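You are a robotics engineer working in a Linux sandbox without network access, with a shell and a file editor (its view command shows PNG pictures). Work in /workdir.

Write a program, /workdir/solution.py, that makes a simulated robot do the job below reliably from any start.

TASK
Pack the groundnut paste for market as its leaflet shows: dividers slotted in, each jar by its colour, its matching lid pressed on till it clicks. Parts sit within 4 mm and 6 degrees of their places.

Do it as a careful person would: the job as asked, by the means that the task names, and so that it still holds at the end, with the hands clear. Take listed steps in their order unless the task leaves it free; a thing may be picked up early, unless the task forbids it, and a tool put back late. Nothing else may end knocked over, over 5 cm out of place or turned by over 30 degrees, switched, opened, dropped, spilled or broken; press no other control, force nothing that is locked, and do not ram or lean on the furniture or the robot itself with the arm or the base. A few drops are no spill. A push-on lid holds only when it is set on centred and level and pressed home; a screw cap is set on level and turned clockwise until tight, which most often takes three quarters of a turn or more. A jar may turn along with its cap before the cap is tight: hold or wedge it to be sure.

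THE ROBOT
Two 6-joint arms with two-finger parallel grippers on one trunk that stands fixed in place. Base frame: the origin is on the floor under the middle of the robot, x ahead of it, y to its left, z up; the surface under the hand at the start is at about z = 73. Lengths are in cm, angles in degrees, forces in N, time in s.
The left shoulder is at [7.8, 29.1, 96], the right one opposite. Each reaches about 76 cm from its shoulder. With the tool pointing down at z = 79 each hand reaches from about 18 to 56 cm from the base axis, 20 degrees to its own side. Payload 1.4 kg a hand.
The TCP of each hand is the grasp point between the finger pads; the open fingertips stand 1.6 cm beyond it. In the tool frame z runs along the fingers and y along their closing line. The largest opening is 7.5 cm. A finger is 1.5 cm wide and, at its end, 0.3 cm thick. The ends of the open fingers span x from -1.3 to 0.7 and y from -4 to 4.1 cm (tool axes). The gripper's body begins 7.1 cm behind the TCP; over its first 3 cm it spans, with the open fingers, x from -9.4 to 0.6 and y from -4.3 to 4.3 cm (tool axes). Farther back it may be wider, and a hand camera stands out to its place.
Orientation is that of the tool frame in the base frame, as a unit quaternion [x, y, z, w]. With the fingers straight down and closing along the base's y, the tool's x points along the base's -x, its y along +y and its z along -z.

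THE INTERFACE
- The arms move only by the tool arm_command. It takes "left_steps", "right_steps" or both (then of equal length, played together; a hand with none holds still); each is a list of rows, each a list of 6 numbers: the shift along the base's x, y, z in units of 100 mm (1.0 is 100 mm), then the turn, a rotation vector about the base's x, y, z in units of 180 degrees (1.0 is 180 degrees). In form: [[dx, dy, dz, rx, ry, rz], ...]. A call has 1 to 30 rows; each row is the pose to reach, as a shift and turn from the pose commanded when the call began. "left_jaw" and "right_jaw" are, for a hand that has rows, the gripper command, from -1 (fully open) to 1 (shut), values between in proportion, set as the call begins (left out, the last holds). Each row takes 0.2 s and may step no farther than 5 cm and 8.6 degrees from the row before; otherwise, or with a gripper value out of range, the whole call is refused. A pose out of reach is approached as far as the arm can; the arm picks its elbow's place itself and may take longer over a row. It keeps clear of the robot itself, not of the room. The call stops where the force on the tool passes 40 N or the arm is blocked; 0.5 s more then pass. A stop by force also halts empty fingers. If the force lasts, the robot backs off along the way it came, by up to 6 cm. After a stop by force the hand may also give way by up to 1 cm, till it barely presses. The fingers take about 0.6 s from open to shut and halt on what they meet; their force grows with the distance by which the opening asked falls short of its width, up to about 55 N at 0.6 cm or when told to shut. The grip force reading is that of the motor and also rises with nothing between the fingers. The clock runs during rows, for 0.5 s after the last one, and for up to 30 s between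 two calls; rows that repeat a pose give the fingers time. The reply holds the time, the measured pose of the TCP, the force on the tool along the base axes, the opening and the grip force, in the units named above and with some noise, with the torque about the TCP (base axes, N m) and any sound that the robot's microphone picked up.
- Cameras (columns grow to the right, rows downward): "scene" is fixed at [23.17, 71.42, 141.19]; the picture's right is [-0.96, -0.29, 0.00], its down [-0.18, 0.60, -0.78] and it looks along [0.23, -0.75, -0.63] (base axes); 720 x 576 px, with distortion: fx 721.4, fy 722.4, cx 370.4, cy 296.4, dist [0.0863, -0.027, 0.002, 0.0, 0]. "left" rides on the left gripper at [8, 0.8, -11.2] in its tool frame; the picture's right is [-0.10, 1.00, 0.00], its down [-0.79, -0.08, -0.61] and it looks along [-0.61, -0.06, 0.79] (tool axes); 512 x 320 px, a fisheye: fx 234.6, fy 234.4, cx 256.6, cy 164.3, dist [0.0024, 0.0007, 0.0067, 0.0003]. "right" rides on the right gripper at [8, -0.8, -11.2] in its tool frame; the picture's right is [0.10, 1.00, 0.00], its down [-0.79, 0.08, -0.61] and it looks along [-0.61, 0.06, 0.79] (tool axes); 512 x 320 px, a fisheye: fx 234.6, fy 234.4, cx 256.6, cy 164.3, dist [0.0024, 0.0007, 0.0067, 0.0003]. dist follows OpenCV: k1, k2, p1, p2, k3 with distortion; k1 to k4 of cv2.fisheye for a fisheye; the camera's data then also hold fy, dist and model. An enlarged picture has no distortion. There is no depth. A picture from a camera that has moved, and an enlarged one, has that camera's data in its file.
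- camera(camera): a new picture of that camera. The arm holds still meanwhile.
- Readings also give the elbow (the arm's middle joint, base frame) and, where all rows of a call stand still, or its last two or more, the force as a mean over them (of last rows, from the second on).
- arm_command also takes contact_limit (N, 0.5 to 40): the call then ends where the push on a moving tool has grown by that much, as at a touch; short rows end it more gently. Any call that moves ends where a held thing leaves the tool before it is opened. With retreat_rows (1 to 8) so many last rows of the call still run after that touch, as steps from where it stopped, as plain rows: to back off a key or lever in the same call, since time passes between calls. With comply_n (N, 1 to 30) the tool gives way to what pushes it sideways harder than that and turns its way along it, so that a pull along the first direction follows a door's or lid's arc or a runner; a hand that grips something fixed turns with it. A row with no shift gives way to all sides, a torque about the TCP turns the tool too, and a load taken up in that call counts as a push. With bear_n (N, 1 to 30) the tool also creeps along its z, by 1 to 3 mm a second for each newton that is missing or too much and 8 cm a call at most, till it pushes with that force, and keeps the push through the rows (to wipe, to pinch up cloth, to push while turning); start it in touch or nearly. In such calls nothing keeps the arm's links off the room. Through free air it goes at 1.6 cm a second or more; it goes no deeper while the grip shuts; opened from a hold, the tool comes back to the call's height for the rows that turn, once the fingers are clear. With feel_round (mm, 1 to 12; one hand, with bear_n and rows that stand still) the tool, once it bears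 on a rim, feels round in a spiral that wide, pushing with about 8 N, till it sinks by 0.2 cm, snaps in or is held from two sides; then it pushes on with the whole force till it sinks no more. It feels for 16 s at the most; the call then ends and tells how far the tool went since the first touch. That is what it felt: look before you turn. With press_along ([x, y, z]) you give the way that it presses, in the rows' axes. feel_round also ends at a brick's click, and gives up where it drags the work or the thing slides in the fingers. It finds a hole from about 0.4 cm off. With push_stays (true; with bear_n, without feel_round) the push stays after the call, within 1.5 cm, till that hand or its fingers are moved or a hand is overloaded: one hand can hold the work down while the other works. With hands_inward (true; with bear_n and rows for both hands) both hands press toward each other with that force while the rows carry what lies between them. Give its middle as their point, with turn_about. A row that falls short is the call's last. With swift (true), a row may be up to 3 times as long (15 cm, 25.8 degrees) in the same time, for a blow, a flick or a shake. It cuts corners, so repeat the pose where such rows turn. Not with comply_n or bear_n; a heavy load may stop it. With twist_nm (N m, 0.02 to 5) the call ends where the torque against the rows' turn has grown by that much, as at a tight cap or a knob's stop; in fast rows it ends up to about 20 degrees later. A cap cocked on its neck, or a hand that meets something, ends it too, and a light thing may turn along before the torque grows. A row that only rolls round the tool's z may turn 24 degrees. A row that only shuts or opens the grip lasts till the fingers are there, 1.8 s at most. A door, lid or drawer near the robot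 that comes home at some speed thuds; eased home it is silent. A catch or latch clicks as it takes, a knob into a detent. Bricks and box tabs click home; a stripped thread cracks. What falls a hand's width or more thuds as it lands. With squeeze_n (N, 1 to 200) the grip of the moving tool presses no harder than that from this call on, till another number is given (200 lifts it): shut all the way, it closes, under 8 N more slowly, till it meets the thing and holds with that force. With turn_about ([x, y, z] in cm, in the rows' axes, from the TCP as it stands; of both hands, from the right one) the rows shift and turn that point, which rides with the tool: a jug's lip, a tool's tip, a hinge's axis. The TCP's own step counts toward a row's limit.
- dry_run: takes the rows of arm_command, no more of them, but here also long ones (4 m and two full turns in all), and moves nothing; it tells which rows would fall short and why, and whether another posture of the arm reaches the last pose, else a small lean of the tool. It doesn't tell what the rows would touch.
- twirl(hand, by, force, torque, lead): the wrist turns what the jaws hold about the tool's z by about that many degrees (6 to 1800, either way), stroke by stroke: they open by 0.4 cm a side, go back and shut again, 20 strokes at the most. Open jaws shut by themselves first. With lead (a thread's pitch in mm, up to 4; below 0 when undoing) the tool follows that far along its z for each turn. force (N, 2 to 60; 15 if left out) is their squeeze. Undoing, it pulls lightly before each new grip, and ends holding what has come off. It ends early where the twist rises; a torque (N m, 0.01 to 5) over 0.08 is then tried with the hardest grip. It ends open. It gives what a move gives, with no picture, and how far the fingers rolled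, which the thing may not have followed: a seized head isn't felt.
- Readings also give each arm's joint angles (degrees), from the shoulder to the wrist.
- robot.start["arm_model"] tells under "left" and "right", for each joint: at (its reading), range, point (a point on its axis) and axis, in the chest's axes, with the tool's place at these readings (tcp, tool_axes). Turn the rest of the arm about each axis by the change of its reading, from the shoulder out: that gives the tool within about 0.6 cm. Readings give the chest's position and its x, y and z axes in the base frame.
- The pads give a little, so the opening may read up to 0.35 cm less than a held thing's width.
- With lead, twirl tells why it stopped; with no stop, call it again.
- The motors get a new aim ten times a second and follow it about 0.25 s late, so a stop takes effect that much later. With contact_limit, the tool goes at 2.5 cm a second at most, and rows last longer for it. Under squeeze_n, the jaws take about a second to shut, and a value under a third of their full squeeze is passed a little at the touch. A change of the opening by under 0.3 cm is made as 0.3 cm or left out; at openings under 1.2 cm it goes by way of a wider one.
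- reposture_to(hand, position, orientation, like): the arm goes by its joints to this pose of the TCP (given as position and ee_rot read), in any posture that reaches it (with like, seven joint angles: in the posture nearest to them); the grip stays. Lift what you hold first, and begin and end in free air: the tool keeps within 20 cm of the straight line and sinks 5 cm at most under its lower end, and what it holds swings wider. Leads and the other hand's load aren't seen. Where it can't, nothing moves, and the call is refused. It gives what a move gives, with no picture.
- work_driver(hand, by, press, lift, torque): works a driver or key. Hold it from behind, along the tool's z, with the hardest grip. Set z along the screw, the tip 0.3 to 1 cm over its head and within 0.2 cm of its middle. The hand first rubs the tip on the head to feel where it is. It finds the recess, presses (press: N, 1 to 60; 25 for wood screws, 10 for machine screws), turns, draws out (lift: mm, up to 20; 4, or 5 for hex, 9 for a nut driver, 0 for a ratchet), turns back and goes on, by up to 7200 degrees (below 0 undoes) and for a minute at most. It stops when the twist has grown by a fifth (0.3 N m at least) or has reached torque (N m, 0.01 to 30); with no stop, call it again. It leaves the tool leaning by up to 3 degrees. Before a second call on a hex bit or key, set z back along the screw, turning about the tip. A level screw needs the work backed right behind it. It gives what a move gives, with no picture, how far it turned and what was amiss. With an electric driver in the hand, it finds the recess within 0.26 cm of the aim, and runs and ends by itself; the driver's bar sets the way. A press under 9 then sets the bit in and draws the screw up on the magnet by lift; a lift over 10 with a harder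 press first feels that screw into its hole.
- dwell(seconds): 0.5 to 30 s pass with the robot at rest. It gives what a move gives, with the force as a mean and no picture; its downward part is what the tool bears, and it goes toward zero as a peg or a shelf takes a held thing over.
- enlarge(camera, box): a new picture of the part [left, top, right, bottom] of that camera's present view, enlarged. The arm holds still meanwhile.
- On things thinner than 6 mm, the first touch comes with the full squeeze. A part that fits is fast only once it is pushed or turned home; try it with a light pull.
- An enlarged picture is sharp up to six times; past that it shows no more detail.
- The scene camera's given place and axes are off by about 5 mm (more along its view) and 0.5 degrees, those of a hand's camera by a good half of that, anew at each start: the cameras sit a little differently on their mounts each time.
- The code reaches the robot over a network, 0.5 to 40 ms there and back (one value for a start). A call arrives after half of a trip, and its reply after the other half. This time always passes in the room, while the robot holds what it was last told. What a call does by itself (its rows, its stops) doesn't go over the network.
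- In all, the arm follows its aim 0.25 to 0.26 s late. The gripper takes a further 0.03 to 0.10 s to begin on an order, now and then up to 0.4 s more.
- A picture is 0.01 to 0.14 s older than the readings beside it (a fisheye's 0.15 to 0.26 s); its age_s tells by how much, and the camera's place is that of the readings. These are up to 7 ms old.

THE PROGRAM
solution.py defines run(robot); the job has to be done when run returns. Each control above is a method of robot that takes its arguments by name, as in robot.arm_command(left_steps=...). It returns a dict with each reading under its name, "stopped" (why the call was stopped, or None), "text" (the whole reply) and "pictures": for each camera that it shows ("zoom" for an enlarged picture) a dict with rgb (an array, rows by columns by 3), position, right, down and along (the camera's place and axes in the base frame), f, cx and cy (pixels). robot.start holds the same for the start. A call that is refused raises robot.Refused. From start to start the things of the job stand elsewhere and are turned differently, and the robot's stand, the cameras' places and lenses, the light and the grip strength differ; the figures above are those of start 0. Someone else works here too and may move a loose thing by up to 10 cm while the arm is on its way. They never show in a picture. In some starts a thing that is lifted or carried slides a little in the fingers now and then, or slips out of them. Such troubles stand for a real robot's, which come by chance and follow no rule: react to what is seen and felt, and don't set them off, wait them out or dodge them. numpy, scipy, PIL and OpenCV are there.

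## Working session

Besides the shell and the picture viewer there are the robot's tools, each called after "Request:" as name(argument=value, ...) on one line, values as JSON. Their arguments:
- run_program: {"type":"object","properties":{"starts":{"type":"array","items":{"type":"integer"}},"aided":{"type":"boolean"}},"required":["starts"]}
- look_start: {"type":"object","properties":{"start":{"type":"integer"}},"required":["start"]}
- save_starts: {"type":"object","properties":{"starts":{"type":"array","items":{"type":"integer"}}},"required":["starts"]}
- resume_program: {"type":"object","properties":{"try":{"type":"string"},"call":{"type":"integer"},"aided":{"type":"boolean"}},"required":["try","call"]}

Start 0 reads:
clock: 0.0
left_position: [29.51, 15.74, 98.66]
left_ee_rot: [0.004, 1.0, 0.002, 0.002]
left_wrist_force: [-0.1, 0.1, -0.3]
left_ft_torque: [0.02, -0.03, -0.03]
left_opening: 7.5
left_gripper_force: 0.1
left_joint angles: [27.3, 8.9, 0.0, 93.4, 77.6, 90.3, 26.7]
left_elbow: [11.39, 27.2, 122.11]
right_position: [31.08, -11.71, 95.45]
right_ee_rot: [-0.006, 1.0, 0.001, 0.001]
right_wrist_force: [-0.3, -0.8, -0.6]
right_ft_torque: [0.01, 0.0, 0.03]
right_opening: 7.5
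right_gripper_force: 0.0
right_joint angles: [31.9, 16.6, 0.0, 91.3, 72.0, 89.9, 31.1]
right_elbow: [14.09, -25.0, 121.31]
chest position: [0.0, 0.0, 96.01]
chest axes: [[1.0, 0.0, 0.0], [0.0, 1.0, 0.0], [0.0, 0.0, 1.0]]
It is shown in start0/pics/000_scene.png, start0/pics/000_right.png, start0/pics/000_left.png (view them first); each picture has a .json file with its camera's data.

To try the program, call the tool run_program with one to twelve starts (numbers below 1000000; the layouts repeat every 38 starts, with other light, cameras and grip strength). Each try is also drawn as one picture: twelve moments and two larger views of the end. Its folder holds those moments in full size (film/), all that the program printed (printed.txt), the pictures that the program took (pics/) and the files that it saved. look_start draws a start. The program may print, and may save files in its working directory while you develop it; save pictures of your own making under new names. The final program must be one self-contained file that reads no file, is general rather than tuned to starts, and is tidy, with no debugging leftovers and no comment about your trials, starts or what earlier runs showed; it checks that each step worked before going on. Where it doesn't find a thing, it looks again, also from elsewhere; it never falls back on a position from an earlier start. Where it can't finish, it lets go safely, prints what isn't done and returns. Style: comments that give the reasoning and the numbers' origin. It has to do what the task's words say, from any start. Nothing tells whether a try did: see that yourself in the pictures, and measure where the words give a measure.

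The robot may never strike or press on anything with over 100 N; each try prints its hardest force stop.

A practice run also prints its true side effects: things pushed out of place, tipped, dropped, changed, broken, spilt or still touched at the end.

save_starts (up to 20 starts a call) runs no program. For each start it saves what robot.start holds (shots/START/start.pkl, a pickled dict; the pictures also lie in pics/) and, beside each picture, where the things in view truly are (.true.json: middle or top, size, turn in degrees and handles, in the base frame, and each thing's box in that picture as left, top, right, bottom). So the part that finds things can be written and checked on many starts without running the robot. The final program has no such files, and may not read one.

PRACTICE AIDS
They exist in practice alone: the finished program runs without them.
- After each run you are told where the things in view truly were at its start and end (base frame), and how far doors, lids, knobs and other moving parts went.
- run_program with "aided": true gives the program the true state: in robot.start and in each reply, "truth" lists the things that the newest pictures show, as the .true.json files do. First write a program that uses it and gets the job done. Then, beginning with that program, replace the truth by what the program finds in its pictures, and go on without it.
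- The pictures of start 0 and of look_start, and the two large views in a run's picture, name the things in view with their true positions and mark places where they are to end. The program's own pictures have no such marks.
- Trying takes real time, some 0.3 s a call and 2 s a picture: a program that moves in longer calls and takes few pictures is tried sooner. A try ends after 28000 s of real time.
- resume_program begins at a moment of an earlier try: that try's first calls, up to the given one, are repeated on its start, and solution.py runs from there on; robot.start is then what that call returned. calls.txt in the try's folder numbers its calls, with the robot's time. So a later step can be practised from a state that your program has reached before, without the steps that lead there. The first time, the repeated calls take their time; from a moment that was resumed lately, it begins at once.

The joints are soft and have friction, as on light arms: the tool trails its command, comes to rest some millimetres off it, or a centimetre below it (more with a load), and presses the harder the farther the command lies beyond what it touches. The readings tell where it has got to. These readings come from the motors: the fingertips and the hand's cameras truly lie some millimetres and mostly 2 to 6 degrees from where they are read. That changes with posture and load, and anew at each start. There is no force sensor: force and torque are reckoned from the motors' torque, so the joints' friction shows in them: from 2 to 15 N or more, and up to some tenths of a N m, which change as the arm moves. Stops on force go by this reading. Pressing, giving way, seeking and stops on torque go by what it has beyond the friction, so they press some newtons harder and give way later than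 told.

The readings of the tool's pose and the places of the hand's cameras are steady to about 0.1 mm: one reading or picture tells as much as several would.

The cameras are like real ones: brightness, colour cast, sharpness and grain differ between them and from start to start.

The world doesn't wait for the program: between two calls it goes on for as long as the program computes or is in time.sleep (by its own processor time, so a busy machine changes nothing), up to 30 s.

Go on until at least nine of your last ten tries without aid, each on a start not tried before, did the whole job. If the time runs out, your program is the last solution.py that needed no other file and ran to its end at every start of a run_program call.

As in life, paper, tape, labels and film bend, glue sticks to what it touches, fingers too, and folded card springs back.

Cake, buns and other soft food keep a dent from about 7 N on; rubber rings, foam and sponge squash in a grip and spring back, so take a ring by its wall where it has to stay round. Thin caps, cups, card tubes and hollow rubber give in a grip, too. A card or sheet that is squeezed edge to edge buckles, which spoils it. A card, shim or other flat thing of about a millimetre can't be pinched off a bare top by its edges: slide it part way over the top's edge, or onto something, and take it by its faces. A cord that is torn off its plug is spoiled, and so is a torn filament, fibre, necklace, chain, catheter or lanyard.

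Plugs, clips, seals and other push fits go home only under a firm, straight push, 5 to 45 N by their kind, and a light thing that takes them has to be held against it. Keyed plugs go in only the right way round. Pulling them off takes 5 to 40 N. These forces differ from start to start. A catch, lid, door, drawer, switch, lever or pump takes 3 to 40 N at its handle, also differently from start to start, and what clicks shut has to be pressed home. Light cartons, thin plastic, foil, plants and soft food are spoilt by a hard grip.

```bash
cd /workdir; ls -laR . | head -50; cat start0/pics/*.json
```

```text
.:
total 16
drwxr-xr-x  4 agent agent 4096 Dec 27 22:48 .
drwxr-xr-x 22 root  root  4096 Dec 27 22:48 ..
drwxr-xr-x  2 agent agent 4096 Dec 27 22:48 pics
drwxr-xr-x  3 agent agent 4096 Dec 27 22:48 start0

./pics:
total 8
drwxr-xr-x 2 agent agent 4096 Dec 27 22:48 .
drwxr-xr-x 4 agent agent 4096 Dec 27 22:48 ..

./start0:
total 12
drwxr-xr-x 3 agent agent 4096 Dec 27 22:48 .
drwxr-xr-x 4 agent agent 4096 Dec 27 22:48 ..
drwxr-xr-x 2 agent agent 4096 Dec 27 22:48 pics

./start0/pics:
total 1104
drwxr-xr-x 2 agent agent   4096 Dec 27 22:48 .
drwxr-xr-x 3 agent agent   4096 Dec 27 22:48 ..
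-rw-r--r-- 1 agent agent    272 Jan  1  1970 000_left.json
-rw-r--r-- 1 agent agent 272658 Jan  1  1970 000_left.png
-rw-r--r-- 1 agent agent    269 Jan  1  1970 000_right.json
-rw-r--r-- 1 agent agent 237002 Jan  1  1970 000_right.png
-rw-r--r-- 1 agent agent    270 Jan  1  1970 000_scene.json
-rw-r--r-- 1 agent agent 594208 Jan  1  1970 000_scene.png
{"position": [21.46, 16.51, 109.87], "right": [0.1082, 0.9942, 0.0032], "down": [0.7843, -0.0873, 0.6142], "along": [0.6109, -0.0639, -0.7891], "f": 234.6, "cx": 256.6, "cy": 164.3, "fy": 234.4, "dist": [0.0024, 0.0007, 0.0067, 0.0003], "model": "fisheye", "age_s": 0.195}{"position": [23.15, -12.59, 106.66], "right": [-0.109, 0.994, 0.0012], "down": [0.7854, 0.0853, 0.613], "along": [0.6093, 0.0678, -0.7901], "f": 234.6, "cx": 256.6, "cy": 164.3, "fy": 234.4, "dist": [0.0024, 0.0007, 0.0067, 0.0003], "model": "fisheye", "age_s": 0.223}{"position": [23.17, 71.42, 141.19], "right": [-0.9571, -0.2899, 0.0], "down": [-0.1815, 0.5992, -0.7797], "along": [0.2261, -0.7463, -0.6261], "f": 721.4, "cx": 370.4, "cy": 296.4, "fy": 722.4, "dist": [0.0863, -0.027, 0.002, 0.0, 0], "model": "radial", "age_s": 0.019}
```

View /workdir/start0/pics/000_scene.png

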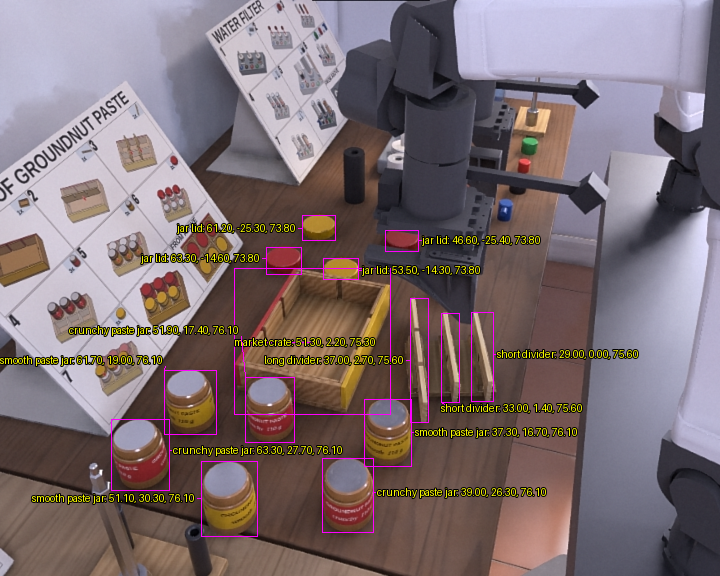

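View /workdir/start0/pics/000_right.png

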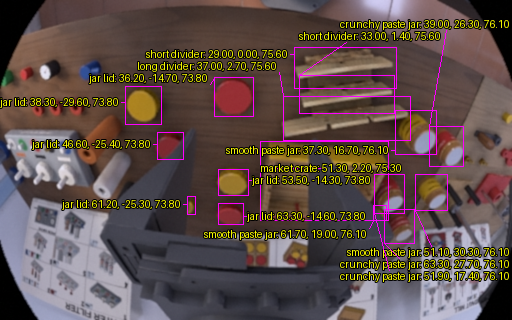

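View /workdir/start0/pics/000_left.png

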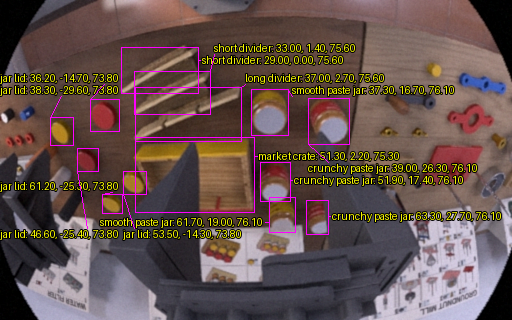

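Request:
save_starts(starts=[0,1,2,3,4,5,6,7,8,9,10,11,12,13,14,15,16,17,18,19])

```text
shots/0: start.pkl, pics/000_scene.true.json, pics/000_right.true.json, pics/000_left.true.json
shots/1: start.pkl, pics/000_scene.true.json, pics/000_right.true.json, pics/000_left.true.json
shots/2: start.pkl, pics/000_scene.true.json, pics/000_right.true.json, pics/000_left.true.json
shots/3: start.pkl, pics/000_scene.true.json, pics/000_right.true.json, pics/000_left.true.json
shots/4: start.pkl, pics/000_scene.true.json, pics/000_right.true.json, pics/000_left.true.json
shots/5: start.pkl, pics/000_scene.true.json, pics/000_right.true.json, pics/000_left.true.json
shots/6: start.pkl, pics/000_scene.true.json, pics/000_right.true.json, pics/000_left.true.json
shots/7: start.pkl, pics/000_scene.true.json, pics/000_right.true.json, pics/000_left.true.json
shots/8: start.pkl, pics/000_scene.true.json, pics/000_right.true.json, pics/000_left.true.json
shots/9: start.pkl, pics/000_scene.true.json, pics/000_right.true.json, pics/000_left.true.json
shots/10: start.pkl, pics/000_scene.true.json, pics/000_right.true.json, pics/000_left.true.json
shots/11: start.pkl, pics/000_scene.true.json, pics/000_right.true.json, pics/000_left.true.json
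shots/12: start.pkl, pics/000_scene.true.json, pics/000_right.true.json, pics/000_left.true.json
shots/13: start.pkl, pics/000_scene.true.json, pics/000_right.true.json, pics/000_left.true.json
shots/14: start.pkl, pics/000_scene.true.json, pics/000_right.true.json, pics/000_left.true.json
shots/15: start.pkl, pics/000_scene.true.json, pics/000_right.true.json, pics/000_left.true.json
shots/16: start.pkl, pics/000_scene.true.json, pics/000_right.true.json, pics/000_left.true.json
shots/17: start.pkl, pics/000_scene.true.json, pics/000_right.true.json, pics/000_left.true.json
shots/18: start.pkl, pics/000_scene.true.json, pics/000_right.true.json, pics/000_left.true.json
shots/19: start.pkl, pics/000_scene.true.json, pics/000_right.true.json, pics/000_left.true.json
```

```bash
cd /workdir; nproc; free -g; python3 -c "import cv2,scipy,numpy,sys;print(cv2.__version__,scipy.__version__,numpy.__version__,sys.version)"; pip list 2>/dev/null | head -50
```

```text
2
               total        used        free      shared  buff/cache   available
Mem:               3           0           3           0           0           3
Swap:              0           0           0
4.12.0 1.16.1 2.3.5 3.13.15 (main, Aug  5 2026, 12:25:43) [GCC 15.3.0]
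```

Request:
save_starts(starts=[20,21,22,23,24,25,26,27,28,29,30,31,32,33,34,35,36,37,38,39])

```text
shots/20: start.pkl, pics/000_scene.true.json, pics/000_right.true.json, pics/000_left.true.json
shots/21: start.pkl, pics/000_scene.true.json, pics/000_right.true.json, pics/000_left.true.json
shots/22: start.pkl, pics/000_scene.true.json, pics/000_right.true.json, pics/000_left.true.json
shots/23: start.pkl, pics/000_scene.true.json, pics/000_right.true.json, pics/000_left.true.json
shots/24: start.pkl, pics/000_scene.true.json, pics/000_right.true.json, pics/000_left.true.json
shots/25: start.pkl, pics/000_scene.true.json, pics/000_right.true.json, pics/000_left.true.json
shots/26: start.pkl, pics/000_scene.true.json, pics/000_right.true.json, pics/000_left.true.json
shots/27: start.pkl, pics/000_scene.true.json, pics/000_right.true.json, pics/000_left.true.json
shots/28: start.pkl, pics/000_scene.true.json, pics/000_right.true.json, pics/000_left.true.json
shots/29: start.pkl, pics/000_scene.true.json, pics/000_right.true.json, pics/000_left.true.json
shots/30: start.pkl, pics/000_scene.true.json, pics/000_right.true.json, pics/000_left.true.json
shots/31: start.pkl, pics/000_scene.true.json, pics/000_right.true.json, pics/000_left.true.json
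shots/32: start.pkl, pics/000_scene.true.json, pics/000_right.true.json, pics/000_left.true.json
shots/33: start.pkl, pics/000_scene.true.json, pics/000_right.true.json, pics/000_left.true.json
shots/34: start.pkl, pics/000_scene.true.json, pics/000_right.true.json, pics/000_left.true.json
shots/35: start.pkl, pics/000_scene.true.json, pics/000_right.true.json, pics/000_left.true.json
shots/36: start.pkl, pics/000_scene.true.json, pics/000_right.true.json, pics/000_left.true.json
shots/37: start.pkl, pics/000_scene.true.json, pics/000_right.true.json, pics/000_left.true.json
shots/38: start.pkl, pics/000_scene.true.json, pics/000_right.true.json, pics/000_left.true.json
shots/39: start.pkl, pics/000_scene.true.json, pics/000_right.true.json, pics/000_left.true.json
```

```bash
cd /workdir; ls -R shots/0; cat shots/0/pics/000_scene.true.json; echo; python3 -c "
import pickle
s=pickle.load(open('shots/0/start.pkl','rb'))
for k,v in s.items():
    if k=='pictures':
        for c,p in v.items(): print(c,{a:(b if a!='rgb' else b.shape) for a,b in p.items()})
    else: print(k,repr(v))
"
```

```text
shots/0:
pics
start.pkl

shots/0/pics:
000_left.json
000_left.png
000_left.true.json
000_right.json
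000_right.png
000_right.true.json
000_scene.json
000_scene.png
000_scene.true.json
{"time_s": 0.0, "things": [{"name": "market crate", "centre": [51.3, 2.2, 75.3], "size": [21.4, 14.8, 4.6], "yaw": -89.0, "tilt": 0, "foot_top_z": [73.0, 77.6], "box": [234, 268, 390, 414]}, {"name": "long divider", "centre": [37.0, 2.7, 75.6], "size": [20.0, 0.6, 3.6], "yaw": -72.0, "tilt": 0, "foot_top_z": [73.8, 77.4], "box": [410, 298, 428, 422]}, {"name": "short divider", "centre": [29.0, 0.0, 75.6], "size": [13.4, 0.6, 3.6], "yaw": -72.0, "tilt": 0, "foot_top_z": [73.8, 77.4], "box": [471, 312, 493, 401]}, {"name": "short divider", "centre": [33.0, 1.4, 75.6], "size": [13.4, 0.6, 3.6], "yaw": -72.0, "tilt": 0, "foot_top_z": [73.8, 77.4], "box": [441, 313, 459, 402]}, {"name": "smooth paste jar", "centre": [61.7, 19.0, 76.1], "size": [5.4, 5.4, 6.2], "yaw": -107.0, "tilt": 0, "foot_top_z": [73.0, 79.2], "box": [164, 370, 216, 434]}, {"name": "smooth paste jar", "centre": [51.1, 30.3, 76.1], "size": [5.4, 5.4, 6.2], "yaw": 172.0, "tilt": 0, "foot_top_z": [73.0, 79.2], "box": [201, 461, 257, 536]}, {"name": "smooth paste jar", "centre": [37.3, 16.7, 76.1], "size": [5.4, 5.4, 6.2], "yaw": -86.0, "tilt": 0, "foot_top_z": [73.0, 79.2], "box": [364, 399, 411, 466]}, {"name": "crunchy paste jar", "centre": [63.3, 27.7, 76.1], "size": [5.4, 5.4, 6.2], "yaw": 46.0, "tilt": 0, "foot_top_z": [73.0, 79.2], "box": [111, 419, 169, 490]}, {"name": "crunchy paste jar", "centre": [51.9, 17.4, 76.1], "size": [5.4, 5.4, 6.2], "yaw": -91.0, "tilt": 0, "foot_top_z": [73.0, 79.2], "box": [245, 377, 294, 442]}, {"name": "crunchy paste jar", "centre": [39.0, 26.3, 76.1], "size": [5.4, 5.4, 6.2], "yaw": -55.0, "tilt": 0, "foot_top_z": [73.0, 79.2], "box": [322, 458, 373, 532]}, {"name": "jar lid", "centre": [61.2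, -25.3, 73.8], "size": [5.5, 5.5, 1.6], "yaw": 93.0, "tilt": 0, "foot_top_z": [73.0, 74.6], "box": [302, 215, 335, 240]}, {"name": "jar lid", "centre": [53.5, -14.3, 73.8], "size": [5.5, 5.5, 1.6], "yaw": -56.0, "tilt": 0, "foot_top_z": [73.0, 74.6], "box": [323, 258, 358, 279]}, {"name": "jar lid", "centre": [38.3, -29.6, 73.8], "size": [5.5, 5.5, 1.6], "yaw": -174.0, "tilt": 0, "foot_top_z": [73.0, 74.6]}, {"name": "jar lid", "centre": [63.3, -14.6, 73.8], "size": [5.5, 5.5, 1.6], "yaw": 36.0, "tilt": 0, "foot_top_z": [73.0, 74.6], "box": [266, 247, 301, 274]}, {"name": "jar lid", "centre": [46.6, -25.4, 73.8], "size": [5.5, 5.5, 1.6], "yaw": 96.0, "tilt": 0, "foot_top_z": [73.0, 74.6], "box": [385, 230, 418, 251]}, {"name": "jar lid", "centre": [36.2, -14.7, 73.8], "size": [5.5, 5.5, 1.6], "yaw": -122.0, "tilt": 0, "foot_top_z": [73.0, 74.6]}]}
stopped None
text 'clock: 0.0\nleft_position: [29.51, 15.74, 98.66]\nleft_ee_rot: [0.004, 1.0, 0.002, 0.002]\nleft_wrist_force: [-0.1, 0.1, -0.3]\nleft_ft_torque: [0.02, -0.03, -0.03]\nleft_opening: 7.5\nleft_gripper_force: 0.1\nleft_joint angles: [27.3, 8.9, 0.0, 93.4, 77.6, 90.3, 26.7]\nleft_elbow: [11.39, 27.2, 122.11]\nright_position: [31.08, -11.71, 95.45]\nright_ee_rot: [-0.006, 1.0, 0.001, 0.001]\nright_wrist_force: [-0.3, -0.8, -0.6]\nright_ft_torque: [0.01, 0.0, 0.03]\nright_opening: 7.5\nright_gripper_force: 0.0\nright_joint angles: [31.9, 16.6, 0.0, 91.3, 72.0, 89.9, 31.1]\nright_elbow: [14.09, -25.0, 121.31]\nchest position: [0.0, 0.0, 96.01]\nchest axes: [[1.0, 0.0, 0.0], [0.0, 1.0, 0.0], [0.0, 0.0, 1.0]]'
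clock 0.0
left_position [29.51, 15.74, 98.66]
left_ee_rot [0.004, 1.0, 0.002, 0.002]
left_wrist_force [-0.1, 0.1, -0.3]
left_ft_torque [0.02, -0.03, -0.03]
left_opening 7.5
left_gripper_force 0.1
left_joint angles [27.3, 8.9, 0.0, 93.4, 77.6, 90.3, 26.7]
left_elbow [11.39, 27.2, 122.11]
right_position [31.08, -11.71, 95.45]
right_ee_rot [-0.006, 1.0, 0.001, 0.001]
right_wrist_force [-0.3, -0.8, -0.6]
right_ft_torque [0.01, 0.0, 0.03]
right_opening 7.5
right_gripper_force 0.0
right_joint angles [31.9, 16.6, 0.0, 91.3, 72.0, 89.9, 31.1]
right_elbow [14.09, -25.0, 121.31]
chest position [0.0, 0.0, 96.01]
chest axes [[1.0, 0.0, 0.0], [0.0, 1.0, 0.0], [0.0, 0.0, 1.0]]
scene {'position': array([ 23.17,  71.42, 141.19]), 'right': array([-0.9571, -0.2899,  0.    ]), 'down': array([-0.1815,  0.5992, -0.7797]), 'along': array([ 0.2261, -0.7463, -0.6261]), 'f': 721.4, 'cx': 370.4, 'cy': 296.4, 'fy': 722.4, 'dist': array([ 0.0863, -0.027 ,  0.002 ,  0.    ,  0.    ]), 'model': 'radial', 'age_s': 0.019, 'rgb': (576, 720, 3)}
right {'position': array([ 23.15, -12.59, 106.66]), 'right': array([-0.109 ,  0.994 ,  0.0012]), 'down': array([0.7854, 0.0853, 0.613 ]), 'along': array([ 0.6093,  0.0678, -0.7901]), 'f': 234.6, 'cx': 256.6, 'cy': 164.3, 'fy': 234.4, 'dist': array([0.0024, 0.0007, 0.0067, 0.0003]), 'model': 'fisheye', 'age_s': 0.223, 'rgb': (320, 512, 3)}
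left {'position': array([ 21.46,  16.51, 109.87]), 'right': array([0.1082, 0.9942, 0.0032]), 'down': array([ 0.7843, -0.0873,  0.6142]), 'along': array([ 0.6109, -0.0639, -0.7891]), 'f': 234.6, 'cx': 256.6, 'cy': 164.3, 'fy': 234.4, 'dist': array([0.0024, 0.0007, 0.0067, 0.0003]), 'model': 'fisheye', 'age_s': 0.195, 'rgb': (320, 512, 3)}
arm_model {'left': {'at': [27.28, 8.93, 0.0, 93.39, 77.59, 90.27, 26.74], 'range': [[-148.0, 173.0], [-88.0, 118.0], [0.0, 0.0], [2.0, 175.0], [-88.0, 88.0], [2.0, 178.0], [-118.0, 118.0]], 'point': [[6.0, 30.0, -4.09], [7.78, 29.08, 0.0], [7.78, 29.08, 0.0], [11.42, 27.2, 26.08], [33.83, 15.65, 26.72], [37.35, 13.83, 19.32], [33.85, 15.65, 15.79]], 'axis': [[0.0, 0.0, -1.0], [0.4583, 0.8888, 0.0], [0.0, 0.0, 0.0], [0.4583, 0.8888, 0.0], [0.4583, 0.8888, 0.0], [0.8888, -0.4583, 0.0016], [-0.0035, -0.0034, 1.0]], 'slides': [False, False, False, False, False, False, False], 'tcp': [29.5, 15.74, 2.67], 'tool_axes': [[-1.0, 0.0095, -0.0035], [0.0094, 1.0, 0.0035], [0.0035, 0.0034, -1.0]]}, 'right': {'at': [31.86, 16.56, 0.0, 91.33, 71.99, 89.94, 31.14], 'range': [[-148.0, 173.0], [-88.0, 118.0], [0.0, 0.0], [2.0, 175.0], [-88.0, 88.0], [2.0, 178.0], [-118.0, 118.0]], 'point': [[6.0, -30.0, -4.09], [7.7, -28.94, 0.0], [7.7, -28.94, 0.0], [14.09, -24.97, 25.31], [35.46, -11.69, 23.49], [38.83, -9.6, 16.1], [35.48, -11.68, 12.56]], 'axis': [[0.0, 0.0, 1.0], [-0.5278, 0.8493, 0.0], [0.0, 0.0, 0.0], [-0.5278, 0.8493, 0.0], [-0.5278, 0.8493, 0.0], [-0.8493, -0.5278, -0.0021], [0.0012, 0.0021, -1.0]], 'slides': [False, False, False, False, False, False, False], 'tcp': [31.09, -11.71, -0.55], 'tool_axes': [[-0.9999, -0.0126, -0.0013], [-0.0126, 0.9999, 0.0021], [0.0012, 0.0021, -1.0]]}}
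```

```bash
cd /workdir; mkdir -p dev/v; cat > dev/ov.py <<'E'
import json,glob,numpy as np,cv2,pickle
for s in range(40):
    T={}
    for c in ['scene','left','right']:
        for t in json.load(open(f'shots/{s}/pics/000_{c}.true.json'))['things']:
            T[(t['name'],tuple(t['centre']))]=t
    st=pickle.load(open(f'shots/{s}/start.pkl','rb'))
    print('==',s,len(T),st['left_position'],st['right_position'],st['pictures']['scene']['position'],st['chest position'])
    by={}
    for (n,c),t in T.items(): by.setdefault(n,[]).append(t)
    for n,l in by.items():
        print('  ',n,l[0]['size'],l[0]['foot_top_z'],[(t['centre'][0],t['centre'][1])+((t['yaw'],) if 'jar' not in n else ()) for t in l])
E
python3 dev/ov.py | head -150
python3 - <<'E'
import cv2,numpy as np
for k in range(4):
    ims=[cv2.imread(f'/workdir/shots/{s}/pics/000_scene.png') for s in range(k*6,k*6+6)]
    cv2.imwrite(f'/workdir/dev/v/sc{k}.png',np.vstack([np.hstack(ims[:3]),np.hstack(ims[3:])]))
E
```

```text
== 0 16 [29.51, 15.74, 98.66] [31.08, -11.71, 95.45] [ 23.17  71.42 141.19] [0.0, 0.0, 96.01]
   market crate [21.4, 14.8, 4.6] [73.0, 77.6] [(51.3, 2.2, -89.0)]
   long divider [20.0, 0.6, 3.6] [73.8, 77.4] [(37.0, 2.7, -72.0)]
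   short divider [13.4, 0.6, 3.6] [73.8, 77.4] [(29.0, 0.0, -72.0), (33.0, 1.4, -72.0)]
   smooth paste jar [5.4, 5.4, 6.2] [73.0, 79.2] [(61.7, 19.0), (51.1, 30.3), (37.3, 16.7)]
   crunchy paste jar [5.4, 5.4, 6.2] [73.0, 79.2] [(63.3, 27.7), (51.9, 17.4), (39.0, 26.3)]
   jar lid [5.5, 5.5, 1.6] [73.0, 74.6] [(61.2, -25.3), (53.5, -14.3), (38.3, -29.6), (63.3, -14.6), (46.6, -25.4), (36.2, -14.7)]
== 1 16 [29.05, 42.3, 98.53] [33.96, -26.66, 98.24] [ 22.11  10.45 186.66] [0.01, -0.01, 95.99]
   market crate [21.4, 14.8, 4.6] [73.0, 77.6] [(51.5, -8.5, -90.0)]
   long divider [20.0, 0.6, 3.6] [73.8, 77.4] [(38.1, -6.8, -104.0)]
   short divider [13.4, 0.6, 3.6] [73.8, 77.4] [(29.9, -4.8, -104.0), (34.0, -5.8, -104.0)]
   smooth paste jar [5.4, 5.4, 6.2] [73.0, 79.2] [(56.3, 7.3), (47.0, 16.6), (36.6, 7.9)]
   crunchy paste jar [5.4, 5.4, 6.2] [73.0, 79.2] [(65.2, 14.3), (46.9, 9.1), (38.3, 17.9)]
   jar lid [5.5, 5.5, 1.6] [73.0, 74.6] [(68.7, -39.6), (48.1, -24.1), (32.3, -34.4), (60.2, -25.8), (56.2, -36.2), (36.0, -22.2)]
== 2 16 [28.88, 42.13, 95.31] [34.37, -26.91, 95.45] [  7.09 -65.13 142.46] [0.01, 0.01, 96.02]
   market crate [21.4, 14.8, 4.6] [73.0, 77.6] [(55.8, -10.1, -89.0)]
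   long divider [20.0, 0.6, 3.6] [73.8, 77.4] [(45.2, -8.3, -89.0)]
   short divider [13.4, 0.6, 3.6] [73.8, 77.4] [(36.8, -8.4, -89.0), (41.0, -8.3, -89.0)]
   smooth paste jar [5.4, 5.4, 6.2] [73.0, 79.2] [(67.3, 6.6), (55.5, 17.1), (42.0, 7.7)]
   crunchy paste jar [5.4, 5.4, 6.2] [73.0, 79.2] [(69.7, 16.1), (58.8, 8.0), (46.4, 16.7)]
   jar lid [5.5, 5.5, 1.6] [73.0, 74.6] [(68.7, -34.7), (55.8, -26.2), (40.5, -34.0), (68.9, -23.6), (58.6, -33.9), (38.6, -23.2)]
== 3 16 [34.69, 19.12, 95.53] [30.38, -13.56, 95.47] [ 20.43 -29.61 172.61] [0.01, 0.02, 96.0]
   market crate [21.4, 14.8, 4.6] [73.0, 77.6] [(48.6, 1.6, -93.0)]
   long divider [20.0, 0.6, 3.6] [73.8, 77.4] [(31.2, 0.1, -58.0)]
   short divider [13.4, 0.6, 3.6] [73.8, 77.4] [(24.1, -4.2, -58.0), (27.7, -2.0, -58.0)]
   smooth paste jar [5.4, 5.4, 6.2] [73.0, 79.2] [(62.5, 20.9), (44.5, 26.9), (30.3, 20.0)]
   crunchy paste jar [5.4, 5.4, 6.2] [73.0, 79.2] [(53.5, 26.9), (48.4, 18.4), (36.6, 28.5)]
   jar lid [5.5, 5.5, 1.6] [73.0, 74.6] [(55.2, -29.3), (44.3, -14.3), (32.5, -27.5), (53.1, -16.4), (45.0, -26.7), (31.6, -15.8)]
== 4 16 [26.67, 29.16, 98.6] [26.75, -3.97, 95.41] [ -7.54 104.41 162.02] [0.0, 0.01, 95.99]
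   market crate [21.4, 14.8, 4.6] [73.0, 77.6] [(46.5, 11.5, -90.0)]
   long divider [20.0, 0.6, 3.6] [73.8, 77.4] [(34.4, 13.2, -102.0)]
   short divider [13.4, 0.6, 3.6] [73.8, 77.4] [(26.1, 14.9, -102.0), (30.2, 14.1, -102.0)]
   smooth paste jar [5.4, 5.4, 6.2] [73.0, 79.2] [(58.6, 28.1), (44.8, 36.9), (36.3, 29.0)]
   crunchy paste jar [5.4, 5.4, 6.2] [73.0, 79.2] [(54.1, 36.6), (49.4, 28.3), (26.1, 28.3)]
   jar lid [5.5, 5.5, 1.6] [73.0, 74.6] [(64.5, -18.6), (53.2, -9.3), (24.2, -10.8), (59.1, 2.6), (43.0, -11.2), (29.0, -2.3)]
== 5 16 [33.17, 21.58, 95.38] [26.77, -3.7, 95.52] [ 26.89  70.47 146.98] [-0.0, 0.0, 96.01]
   market crate [21.4, 14.8, 4.6] [73.0, 77.6] [(51.5, 11.5, -90.0)]
   long divider [20.0, 0.6, 3.6] [73.8, 77.4] [(39.1, 12.9, -102.0)]
   short divider [13.4, 0.6, 3.6] [73.8, 77.4] [(30.9, 14.7, -102.0), (35.0, 13.8, -102.0)]
   smooth paste jar [5.4, 5.4, 6.2] [73.0, 79.2] [(64.4, 24.3), (49.5, 36.9), (38.6, 27.5)]
   crunchy paste jar [5.4, 5.4, 6.2] [73.0, 79.2] [(58.6, 34.0), (47.4, 28.5), (37.5, 35.5)]
   jar lid [5.5, 5.5, 1.6] [73.0, 74.6] [(62.8, -13.7), (51.5, -8.3), (36.0, -16.7), (62.9, -5.5), (49.3, -19.4), (34.8, -5.3)]
== 6 16 [33.84, 27.15, 95.41] [26.97, 0.1, 95.56] [ 22.62  86.27 132.52] [-0.01, -0.02, 96.0]
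   market crate [21.4, 14.8, 4.6] [73.0, 77.6] [(39.7, 12.0, -87.0)]
   long divider [20.0, 0.6, 3.6] [73.8, 77.4] [(26.0, 10.4, -80.0)]
   short divider [13.4, 0.6, 3.6] [73.8, 77.4] [(17.7, 9.0, -80.0), (21.8, 9.7, -80.0)]
   smooth paste jar [5.4, 5.4, 6.2] [73.0, 79.2] [(55.0, 14.1), (40.6, 35.7), (26.2, 25.5)]
   crunchy paste jar [5.4, 5.4, 6.2] [73.0, 79.2] [(54.4, 24.5), (40.6, 27.8), (26.7, 34.5)]
   jar lid [5.5, 5.5, 1.6] [73.0, 74.6] [(52.2, -14.8), (36.3, -3.9), (32.0, -14.1), (55.5, -4.7), (40.1, -11.4), (26.1, -5.9)]
== 7 16 [28.93, 41.72, 95.49] [33.41, -26.94, 95.4] [  19.65 -107.52  153.24] [0.0, 0.01, 96.0]
   market crate [21.4, 14.8, 4.6] [73.0, 77.6] [(56.2, -9.5, -90.0)]
   long divider [20.0, 0.6, 3.6] [73.8, 77.4] [(41.6, -7.7, -99.0)]
   short divider [13.4, 0.6, 3.6] [73.8, 77.4] [(33.2, -6.5, -99.0), (37.4, -7.1, -99.0)]
   smooth paste jar [5.4, 5.4, 6.2] [73.0, 79.2] [(64.2, 6.5), (62.0, 16.4), (44.6, 7.6)]
   crunchy paste jar [5.4, 5.4, 6.2] [73.0, 79.2] [(71.9, 21.5), (55.1, 6.3), (36.1, 15.4)]
   jar lid [5.5, 5.5, 1.6] [73.0, 74.6] [(63.3, -30.0), (53.3, -27.2), (45.7, -36.6), (68.6, -14.7), (55.6, -39.2), (42.0, -26.7)]
== 8 16 [28.72, 27.19, 97.97] [29.88, -39.95, 95.04] [ 16.1  -55.75 166.74] [0.01, 0.01, 96.0]
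   market crate [21.4, 14.8, 4.6] [73.0, 77.6] [(45.1, 11.8, -89.0)]
   long divider [20.0, 0.6, 3.6] [73.8, 77.4] [(31.8, 11.1, -70.0)]
   short divider [13.4, 0.6, 3.6] [73.8, 77.4] [(23.9, 8.3, -70.0), (27.9, 9.7, -70.0)]
   smooth paste jar [5.4, 5.4, 6.2] [73.0, 79.2] [(59.0, 28.4), (48.6, 37.6), (31.6, 27.3)]
   crunchy paste jar [5.4, 5.4, 6.2] [73.0, 79.2] [(58.9, 38.4), (48.3, 28.4), (29.7, 36.4)]
   jar lid [5.5, 5.5, 1.6] [73.0, 74.6] [(58.0, -17.8), (46.6, -5.6), (30.3, -16.8), (59.7, -8.6), (47.5, -15.2), (37.5, -7.6)]
== 9 16 [31.62, 53.2, 95.63] [31.08, -11.9, 97.89] [ 23.36  66.07 167.39] [0.01, -0.03, 96.01]
   market crate [21.4, 14.8, 4.6] [73.0, 77.6] [(56.5, 1.5, -90.0)]
   long divider [20.0, 0.6, 3.6] [73.8, 77.4] [(44.3, 1.4, -86.0)]
   short divider [13.4, 0.6, 3.6] [73.8, 77.4] [(35.9, 0.8, -86.0), (40.1, 1.1, -86.0)]
   smooth paste jar [5.4, 5.4, 6.2] [73.0, 79.2] [(68.1, 17.9), (55.2, 27.7), (42.0, 16.6)]
   crunchy paste jar [5.4, 5.4, 6.2] [73.0, 79.2] [(74.2, 27.3), (50.3, 17.7), (41.7, 26.3)]
   jar lid [5.5, 5.5, 1.6] [73.0, 74.6] [(74.8, -29.2), (55.5, -15.8), (41.4, -22.5), (64.9, -16.6), (65.0, -26.8), (36.4, -13.5)]
== 10 16 [36.34, 25.87, 95.42] [26.73, -4.75, 98.62] [ 14.89 -57.12 149.61] [0.0, 0.0, 96.01]
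   market crate [21.4, 14.8, 4.6] [73.0, 77.6] [(49.6, 5.0, -92.0)]
   long divider [20.0, 0.6, 3.6] [73.8, 77.4] [(38.0, 7.1, -85.0)]
   short divider [13.4, 0.6, 3.6] [73.8, 77.4] [(29.6, 6.4, -85.0), (33.8, 6.7, -85.0)]
   smooth paste jar [5.4, 5.4, 6.2] [73.0, 79.2] [(62.3, 22.0), (54.2, 31.8), (38.7, 23.4)]
   crunchy paste jar [5.4, 5.4, 6.2] [73.0, 79.2] [(62.9, 31.5), (53.5, 22.8), (30.1, 24.6)]
   jar lid [5.5, 5.5, 1.6] [73.0, 74.6] [(70.8, -19.0), (48.6, -11.5), (32.3, -17.4), (57.6, -12.1), (50.6, -22.1), (33.7, -7.6)]
== 11 16 [33.24, 27.42, 95.53] [26.8, -3.0, 95.6] [  5.55  98.11 166.52] [0.01, 0.0, 96.01]
   market crate [21.4, 14.8, 4.6] [73.0, 77.6] [(50.4, 2.1, 1.0)]
   long divider [20.0, 0.6, 3.6] [73.8, 77.4] [(31.3, 14.6, -84.0)]
   short divider [13.4, 0.6, 3.6] [73.8, 77.4] [(23.0, 13.7, -84.0), (27.2, 14.1, -84.0)]
   smooth paste jar [5.4, 5.4, 6.2] [73.0, 79.2] [(60.6, 15.8), (43.8, 31.1), (39.8, 18.7)]
   crunchy paste jar [5.4, 5.4, 6.2] [73.0, 79.2] [(63.2, 28.1), (54.4, 26.1), (33.0, 29.8)]
   jar lid [5.5, 5.5, 1.6] [73.0, 74.6] [(59.9, -23.6), (34.7, -0.8), (26.5, -16.1), (54.2, -12.2), (38.2, -22.1), (22.8, -0.7)]
== 12 16 [31.49, 24.04, 97.44] [26.87, -4.91, 98.2] [ 14.83 103.19 168.48] [0.0, -0.01, 95.98]
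   market crate [21.4, 14.8, 4.6] [73.0, 77.6] [(51.5, 11.2, -89.0)]
   long divider [20.0, 0.6, 3.6] [73.8, 77.4] [(36.2, 8.5, -93.0)]
   short divider [13.4, 0.6, 3.6] [73.8, 77.4] [(27.8, 8.8, -93.0), (32.0, 8.6, -93.0)]
   smooth paste jar [5.4, 5.4, 6.2] [73.0, 79.2] [(60.8, 29.6), (49.8, 36.2), (38.0, 28.5)]
   crunchy paste jar [5.4, 5.4, 6.2] [73.0, 79.2] [(61.4, 39.0), (49.7, 27.6), (41.5, 37.1)]
   jar lid [5.5, 5.5, 1.6] [73.0, 74.6] [(64.0, -15.4), (43.6, -8.3), (35.1, -19.6), (63.9, -6.8), (46.8, -18.9), (35.2, -7.8)]
== 13 16 [33.38, 21.27, 95.39] [34.92, -48.69, 95.36] [  6.94  60.25 151.85] [0.0, -0.01, 96.0]
   market crate [21.4, 14.8, 4.6] [73.0, 77.6] [(55.5, 6.7, -87.0)]
   long divider [20.0, 0.6, 3.6] [73.8, 77.4] [(41.9, 5.9, -98.0)]
   short divider [13.4, 0.6, 3.6] [73.8, 77.4] [(33.6, 7.0, -98.0), (37.7, 6.5, -98.0)]
   smooth paste jar [5.4, 5.4, 6.2] [73.0, 79.2] [(70.3, 8.2), (67.2, 23.8), (37.7, 21.8)]
   crunchy paste jar [5.4, 5.4, 6.2] [73.0, 79.2] [(68.5, 33.0), (50.3, 23.1), (47.3, 31.7)]
   jar lid [5.5, 5.5, 1.6] [73.0, 74.6] [(72.5, -25.9), (55.7, -14.4), (42.5, -20.2), (70.0, -7.4), (59.3, -24.9), (45.5, -12.2)]
== 14 16 [33.54, 29.85, 97.87] [26.86, 1.09, 95.54] [  9.98 -59.85 136.5 ] [-0.0, -0.0, 96.0]
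   market crate [21.4, 14.8, 4.6] [73.0, 77.6] [(48.9, 12.5, -89.0)]
   long divider [20.0, 0.6, 3.6] [73.8, 77.4] [(33.0, 11.1, -60.0)]
   short divider [13.4, 0.6, 3.6] [73.8, 77.4] [(25.7, 7.0, -60.0), (29.3, 9.0, -60.0)]
   smooth paste jar [5.4, 5.4, 6.2] [73.0, 79.2] [(53.5, 28.3), (43.6, 37.9), (32.8, 29.8)]
   crunchy paste jar [5.4, 5.4, 6.2] [73.0, 79.2] [(53.2, 37.3), (45.3, 29.0), (28.7, 40.7)]
   jar lid [5.5, 5.5, 1.6] [73.0, 74.6] [(58.7, -16.8), (48.2, -7.3), (24.7, -5.8), (59.2, -5.8), (35.6, -15.8), (34.9, -7.7)]
== 15 16 [30.49, 13.13, 100.33] [26.65, -45.77, 100.32] [ 12.11  99.73 155.97] [0.01, -0.0, 95.99]
   market crate [21.4, 14.8, 4.6] [73.0, 77.6] [(61.0, -0.6, 174.0)]
   long divider [20.0, 0.6, 3.6] [73.8, 77.4] [(41.5, 2.0, -75.0)]
   short divider [13.4, 0.6, 3.6] [73.8, 77.4] [(33.4, -0.2, -75.0), (37.5, 0.9, -75.0)]
   smooth paste jar [5.4, 5.4, 6.2] [73.0, 79.2] [(63.2, 16.4), (53.9, 26.9), (42.0, 18.5)]
   crunchy paste jar [5.4, 5.4, 6.2] [73.0, 79.2] [(67.0, 28.1), (54.3, 16.0), (40.4, 27.0)]
   jar lid [5.5, 5.5, 1.6] [73.0, 74.6] [(71.4, -28.6), (54.4, -20.0), (40.3, -25.1), (63.3, -19.9), (54.4, -29.8), (43.9, -12.6)]
== 16 16 [27.17, 1.98, 98.97] [27.98, -18.09, 100.88] [  2.34 -31.68 207.81] [0.02, -0.01, 95.99]
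   market crate [21.4, 14.8, 4.6] [73.0, 77.6] [(47.9, -9.3, -97.0)]
   long divider [20.0, 0.6, 3.6] [73.8, 77.4] [(33.2, -9.6, -84.0)]
   short divider [13.4, 0.6, 3.6] [73.8, 77.4] [(24.8, -10.5, -84.0), (29.0, -10.0, -84.0)]
   smooth paste jar [5.4, 5.4, 6.2] [73.0, 79.2] [(56.6, 8.8), (44.1, 15.4), (31.0, 6.7)]
   crunchy paste jar [5.4, 5.4, 6.2] [73.0, 79.2] [(55.7, 20.2), (48.2, 6.8), (29.5, 16.0)]
   jar lid [5.5, 5.5, 1.6] [73.0, 74.6] [(61.8, -36.5), (44.6, -25.8), (30.9, -34.1), (56.3, -27.4), (51.1, -35.3), (33.6, -25.3)]
== 17 16 [29.9, 39.97, 95.18] [37.38, -26.97, 95.43] [ 19.83  19.12 181.65] [-0.01, 0.01, 96.0]
   market crate [21.4, 14.8, 4.6] [73.0, 77.6] [(46.5, -8.5, -90.0)]
   long divider [20.0, 0.6, 3.6] [73.8, 77.4] [(31.2, -6.4, -62.0)]
   short divider [13.4, 0.6, 3.6] [73.8, 77.4] [(23.8, -10.4, -62.0), (27.5, -8.4, -62.0)]
   smooth paste jar [5.4, 5.4, 6.2] [73.0, 79.2] [(60.0, 0.9), (50.9, 19.6), (34.4, 6.9)]
   crunchy paste jar [5.4, 5.4, 6.2] [73.0, 79.2] [(58.5, 9.8), (48.8, 8.0), (24.8, 11.1)]
   jar lid [5.5, 5.5, 1.6] [73.0, 74.6] [(56.2, -39.0), (41.6, -24.7), (29.1, -37.6), (58.1, -29.3), (41.1, -37.9), (27.2, -24.1)]
== 18 16 [30.58, 13.58, 97.92] [30.55, -13.3, 98.2] [ 11.23  63.95 146.22] [0.01, 0.0, 96.01]
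   market crate [21.4, 14.8, 4.6] [73.0, 77.6] [(54.6, 6.5, -90.0)]
   long divider [20.0, 0.6, 3.6] [73.8, 77.4] [(42.0, 1.2, -71.0)]
   short divider [13.4, 0.6, 3.6] [73.8, 77.4] [(34.1, -1.5, -71.0), (38.0, -0.2, -71.0)]
   smooth paste jar [5.4, 5.4, 6.2] [73.0, 79.2] [(68.3, 9.6), (54.5, 31.9), (38.3, 20.9)]
   crunchy paste jar [5.4, 5.4, 6.2] [73.0, 79.2] [(63.5, 25.6), (50.9, 23.3), (39.4, 31.2)]
   jar lid [5.5, 5.5, 1.6] [73.0, 74.6] [(74.8, -23.7), (68.5, -2.3), (38.1, -24.4), (61.7, -12.2), (58.9, -21.0), (40.6, -15.7)]
== 19 16 [26.76, 5.64, 95.6] [36.08, -21.4, 95.44] [ 12.15 -66.72 155.05] [-0.01, 0.01, 96.01]
   market crate [21.4, 14.8, 4.6] [73.0, 77.6] [(46.5, -8.5, -90.0)]
   long divider [20.0, 0.6, 3.6] [73.8, 77.4] [(32.0, -2.3, -91.0)]
   short divider [13.4, 0.6, 3.6] [73.8, 77.4] [(23.6, -2.2, -91.0), (27.8, -2.2, -91.0)]
   smooth paste jar [5.4, 5.4, 6.2] [73.0, 79.2] [(61.4, -6.8), (50.6, 18.9), (38.2, 7.7)]
   crunchy paste jar [5.4, 5.4, 6.2] [73.0, 79.2] [(58.9, 9.5), (47.2, 11.0), (36.8, 18.5)]
   jar lid [5.5, 5.5, 1.6] [73.0, 74.6] [(61.5, -38.3), (44.5, -24.6), (27.8, -30.4), (56.4, -25.9), (41.7, -34.5), (29.4, -17.6)]
== 20 16 [36.83, 24.75, 95.43] [32.26, -7.91, 95.43] [ 25.81 -12.14 175.47] [0.01, -0.0, 95.99]
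   market crate [21.4, 14.8, 4.6] [73.0, 77.6] [(46.5, 6.5, -90.0)]
   long divider [20.0, 0.6, 3.6] [73.8, 77.4] [(31.4, 6.9, -113.0)]
   short divider [13.4, 0.6, 3.6] [73.8, 77.4] [(23.7, 10.2, -113.0), (27.5, 8.6, -113.0)]
   smooth paste jar [5.4, 5.4, 6.2] [73.0, 79.2] [(59.0, 22.9), (44.1, 32.3), (32.1, 26.5)]
   crunchy paste jar [5.4, 5.4, 6.2] [73.0, 79.2] [(55.5, 31.5), (42.0, 24.1), (32.1, 35.9)]
   jar lid [5.5, 5.5, 1.6] [73.0, 74.6] [(60.5, -19.4), (47.1, -9.6), (26.3, -11.9), (60.0, 4.8), (40.3, -21.0), (35.7, -11.4)]
== 21 16 [28.71, 56.34, 95.71] [32.22, -8.17, 95.52] [-42.64 -70.65 216.59] [0.01, -0.0, 95.99]
   market crate [21.4, 14.8, 4.6] [73.0, 77.6] [(45.0, 6.1, -95.0)]
   long divider [20.0, 0.6, 3.6] [73.8, 77.4] [(33.0, 4.8, -91.0)]Traceback (most recent call last):
  File "/workdir/dev/ov.py", line 12, in <module>
    print('  ',n,l[0]['size'],l[0]['foot_top_z'],[(t['centre'][0],t['centre'][1])+((t['yaw'],) if 'jar' not in n else ()) for t in l])
    ~~~~~^^^^^^^^^^^^^^^^^^^^^^^^^^^^^^^^^^^^^^^^^^^^^^^^^^^^^^^^^^^^^^^^^^^^^^^^^^^^^^^^^^^^^^^^^^^^^^^^^^^^^^^^^^^^^^^^^^^^^^^^^^^^^
BrokenPipeError: [Errno 32] Broken pipe
```

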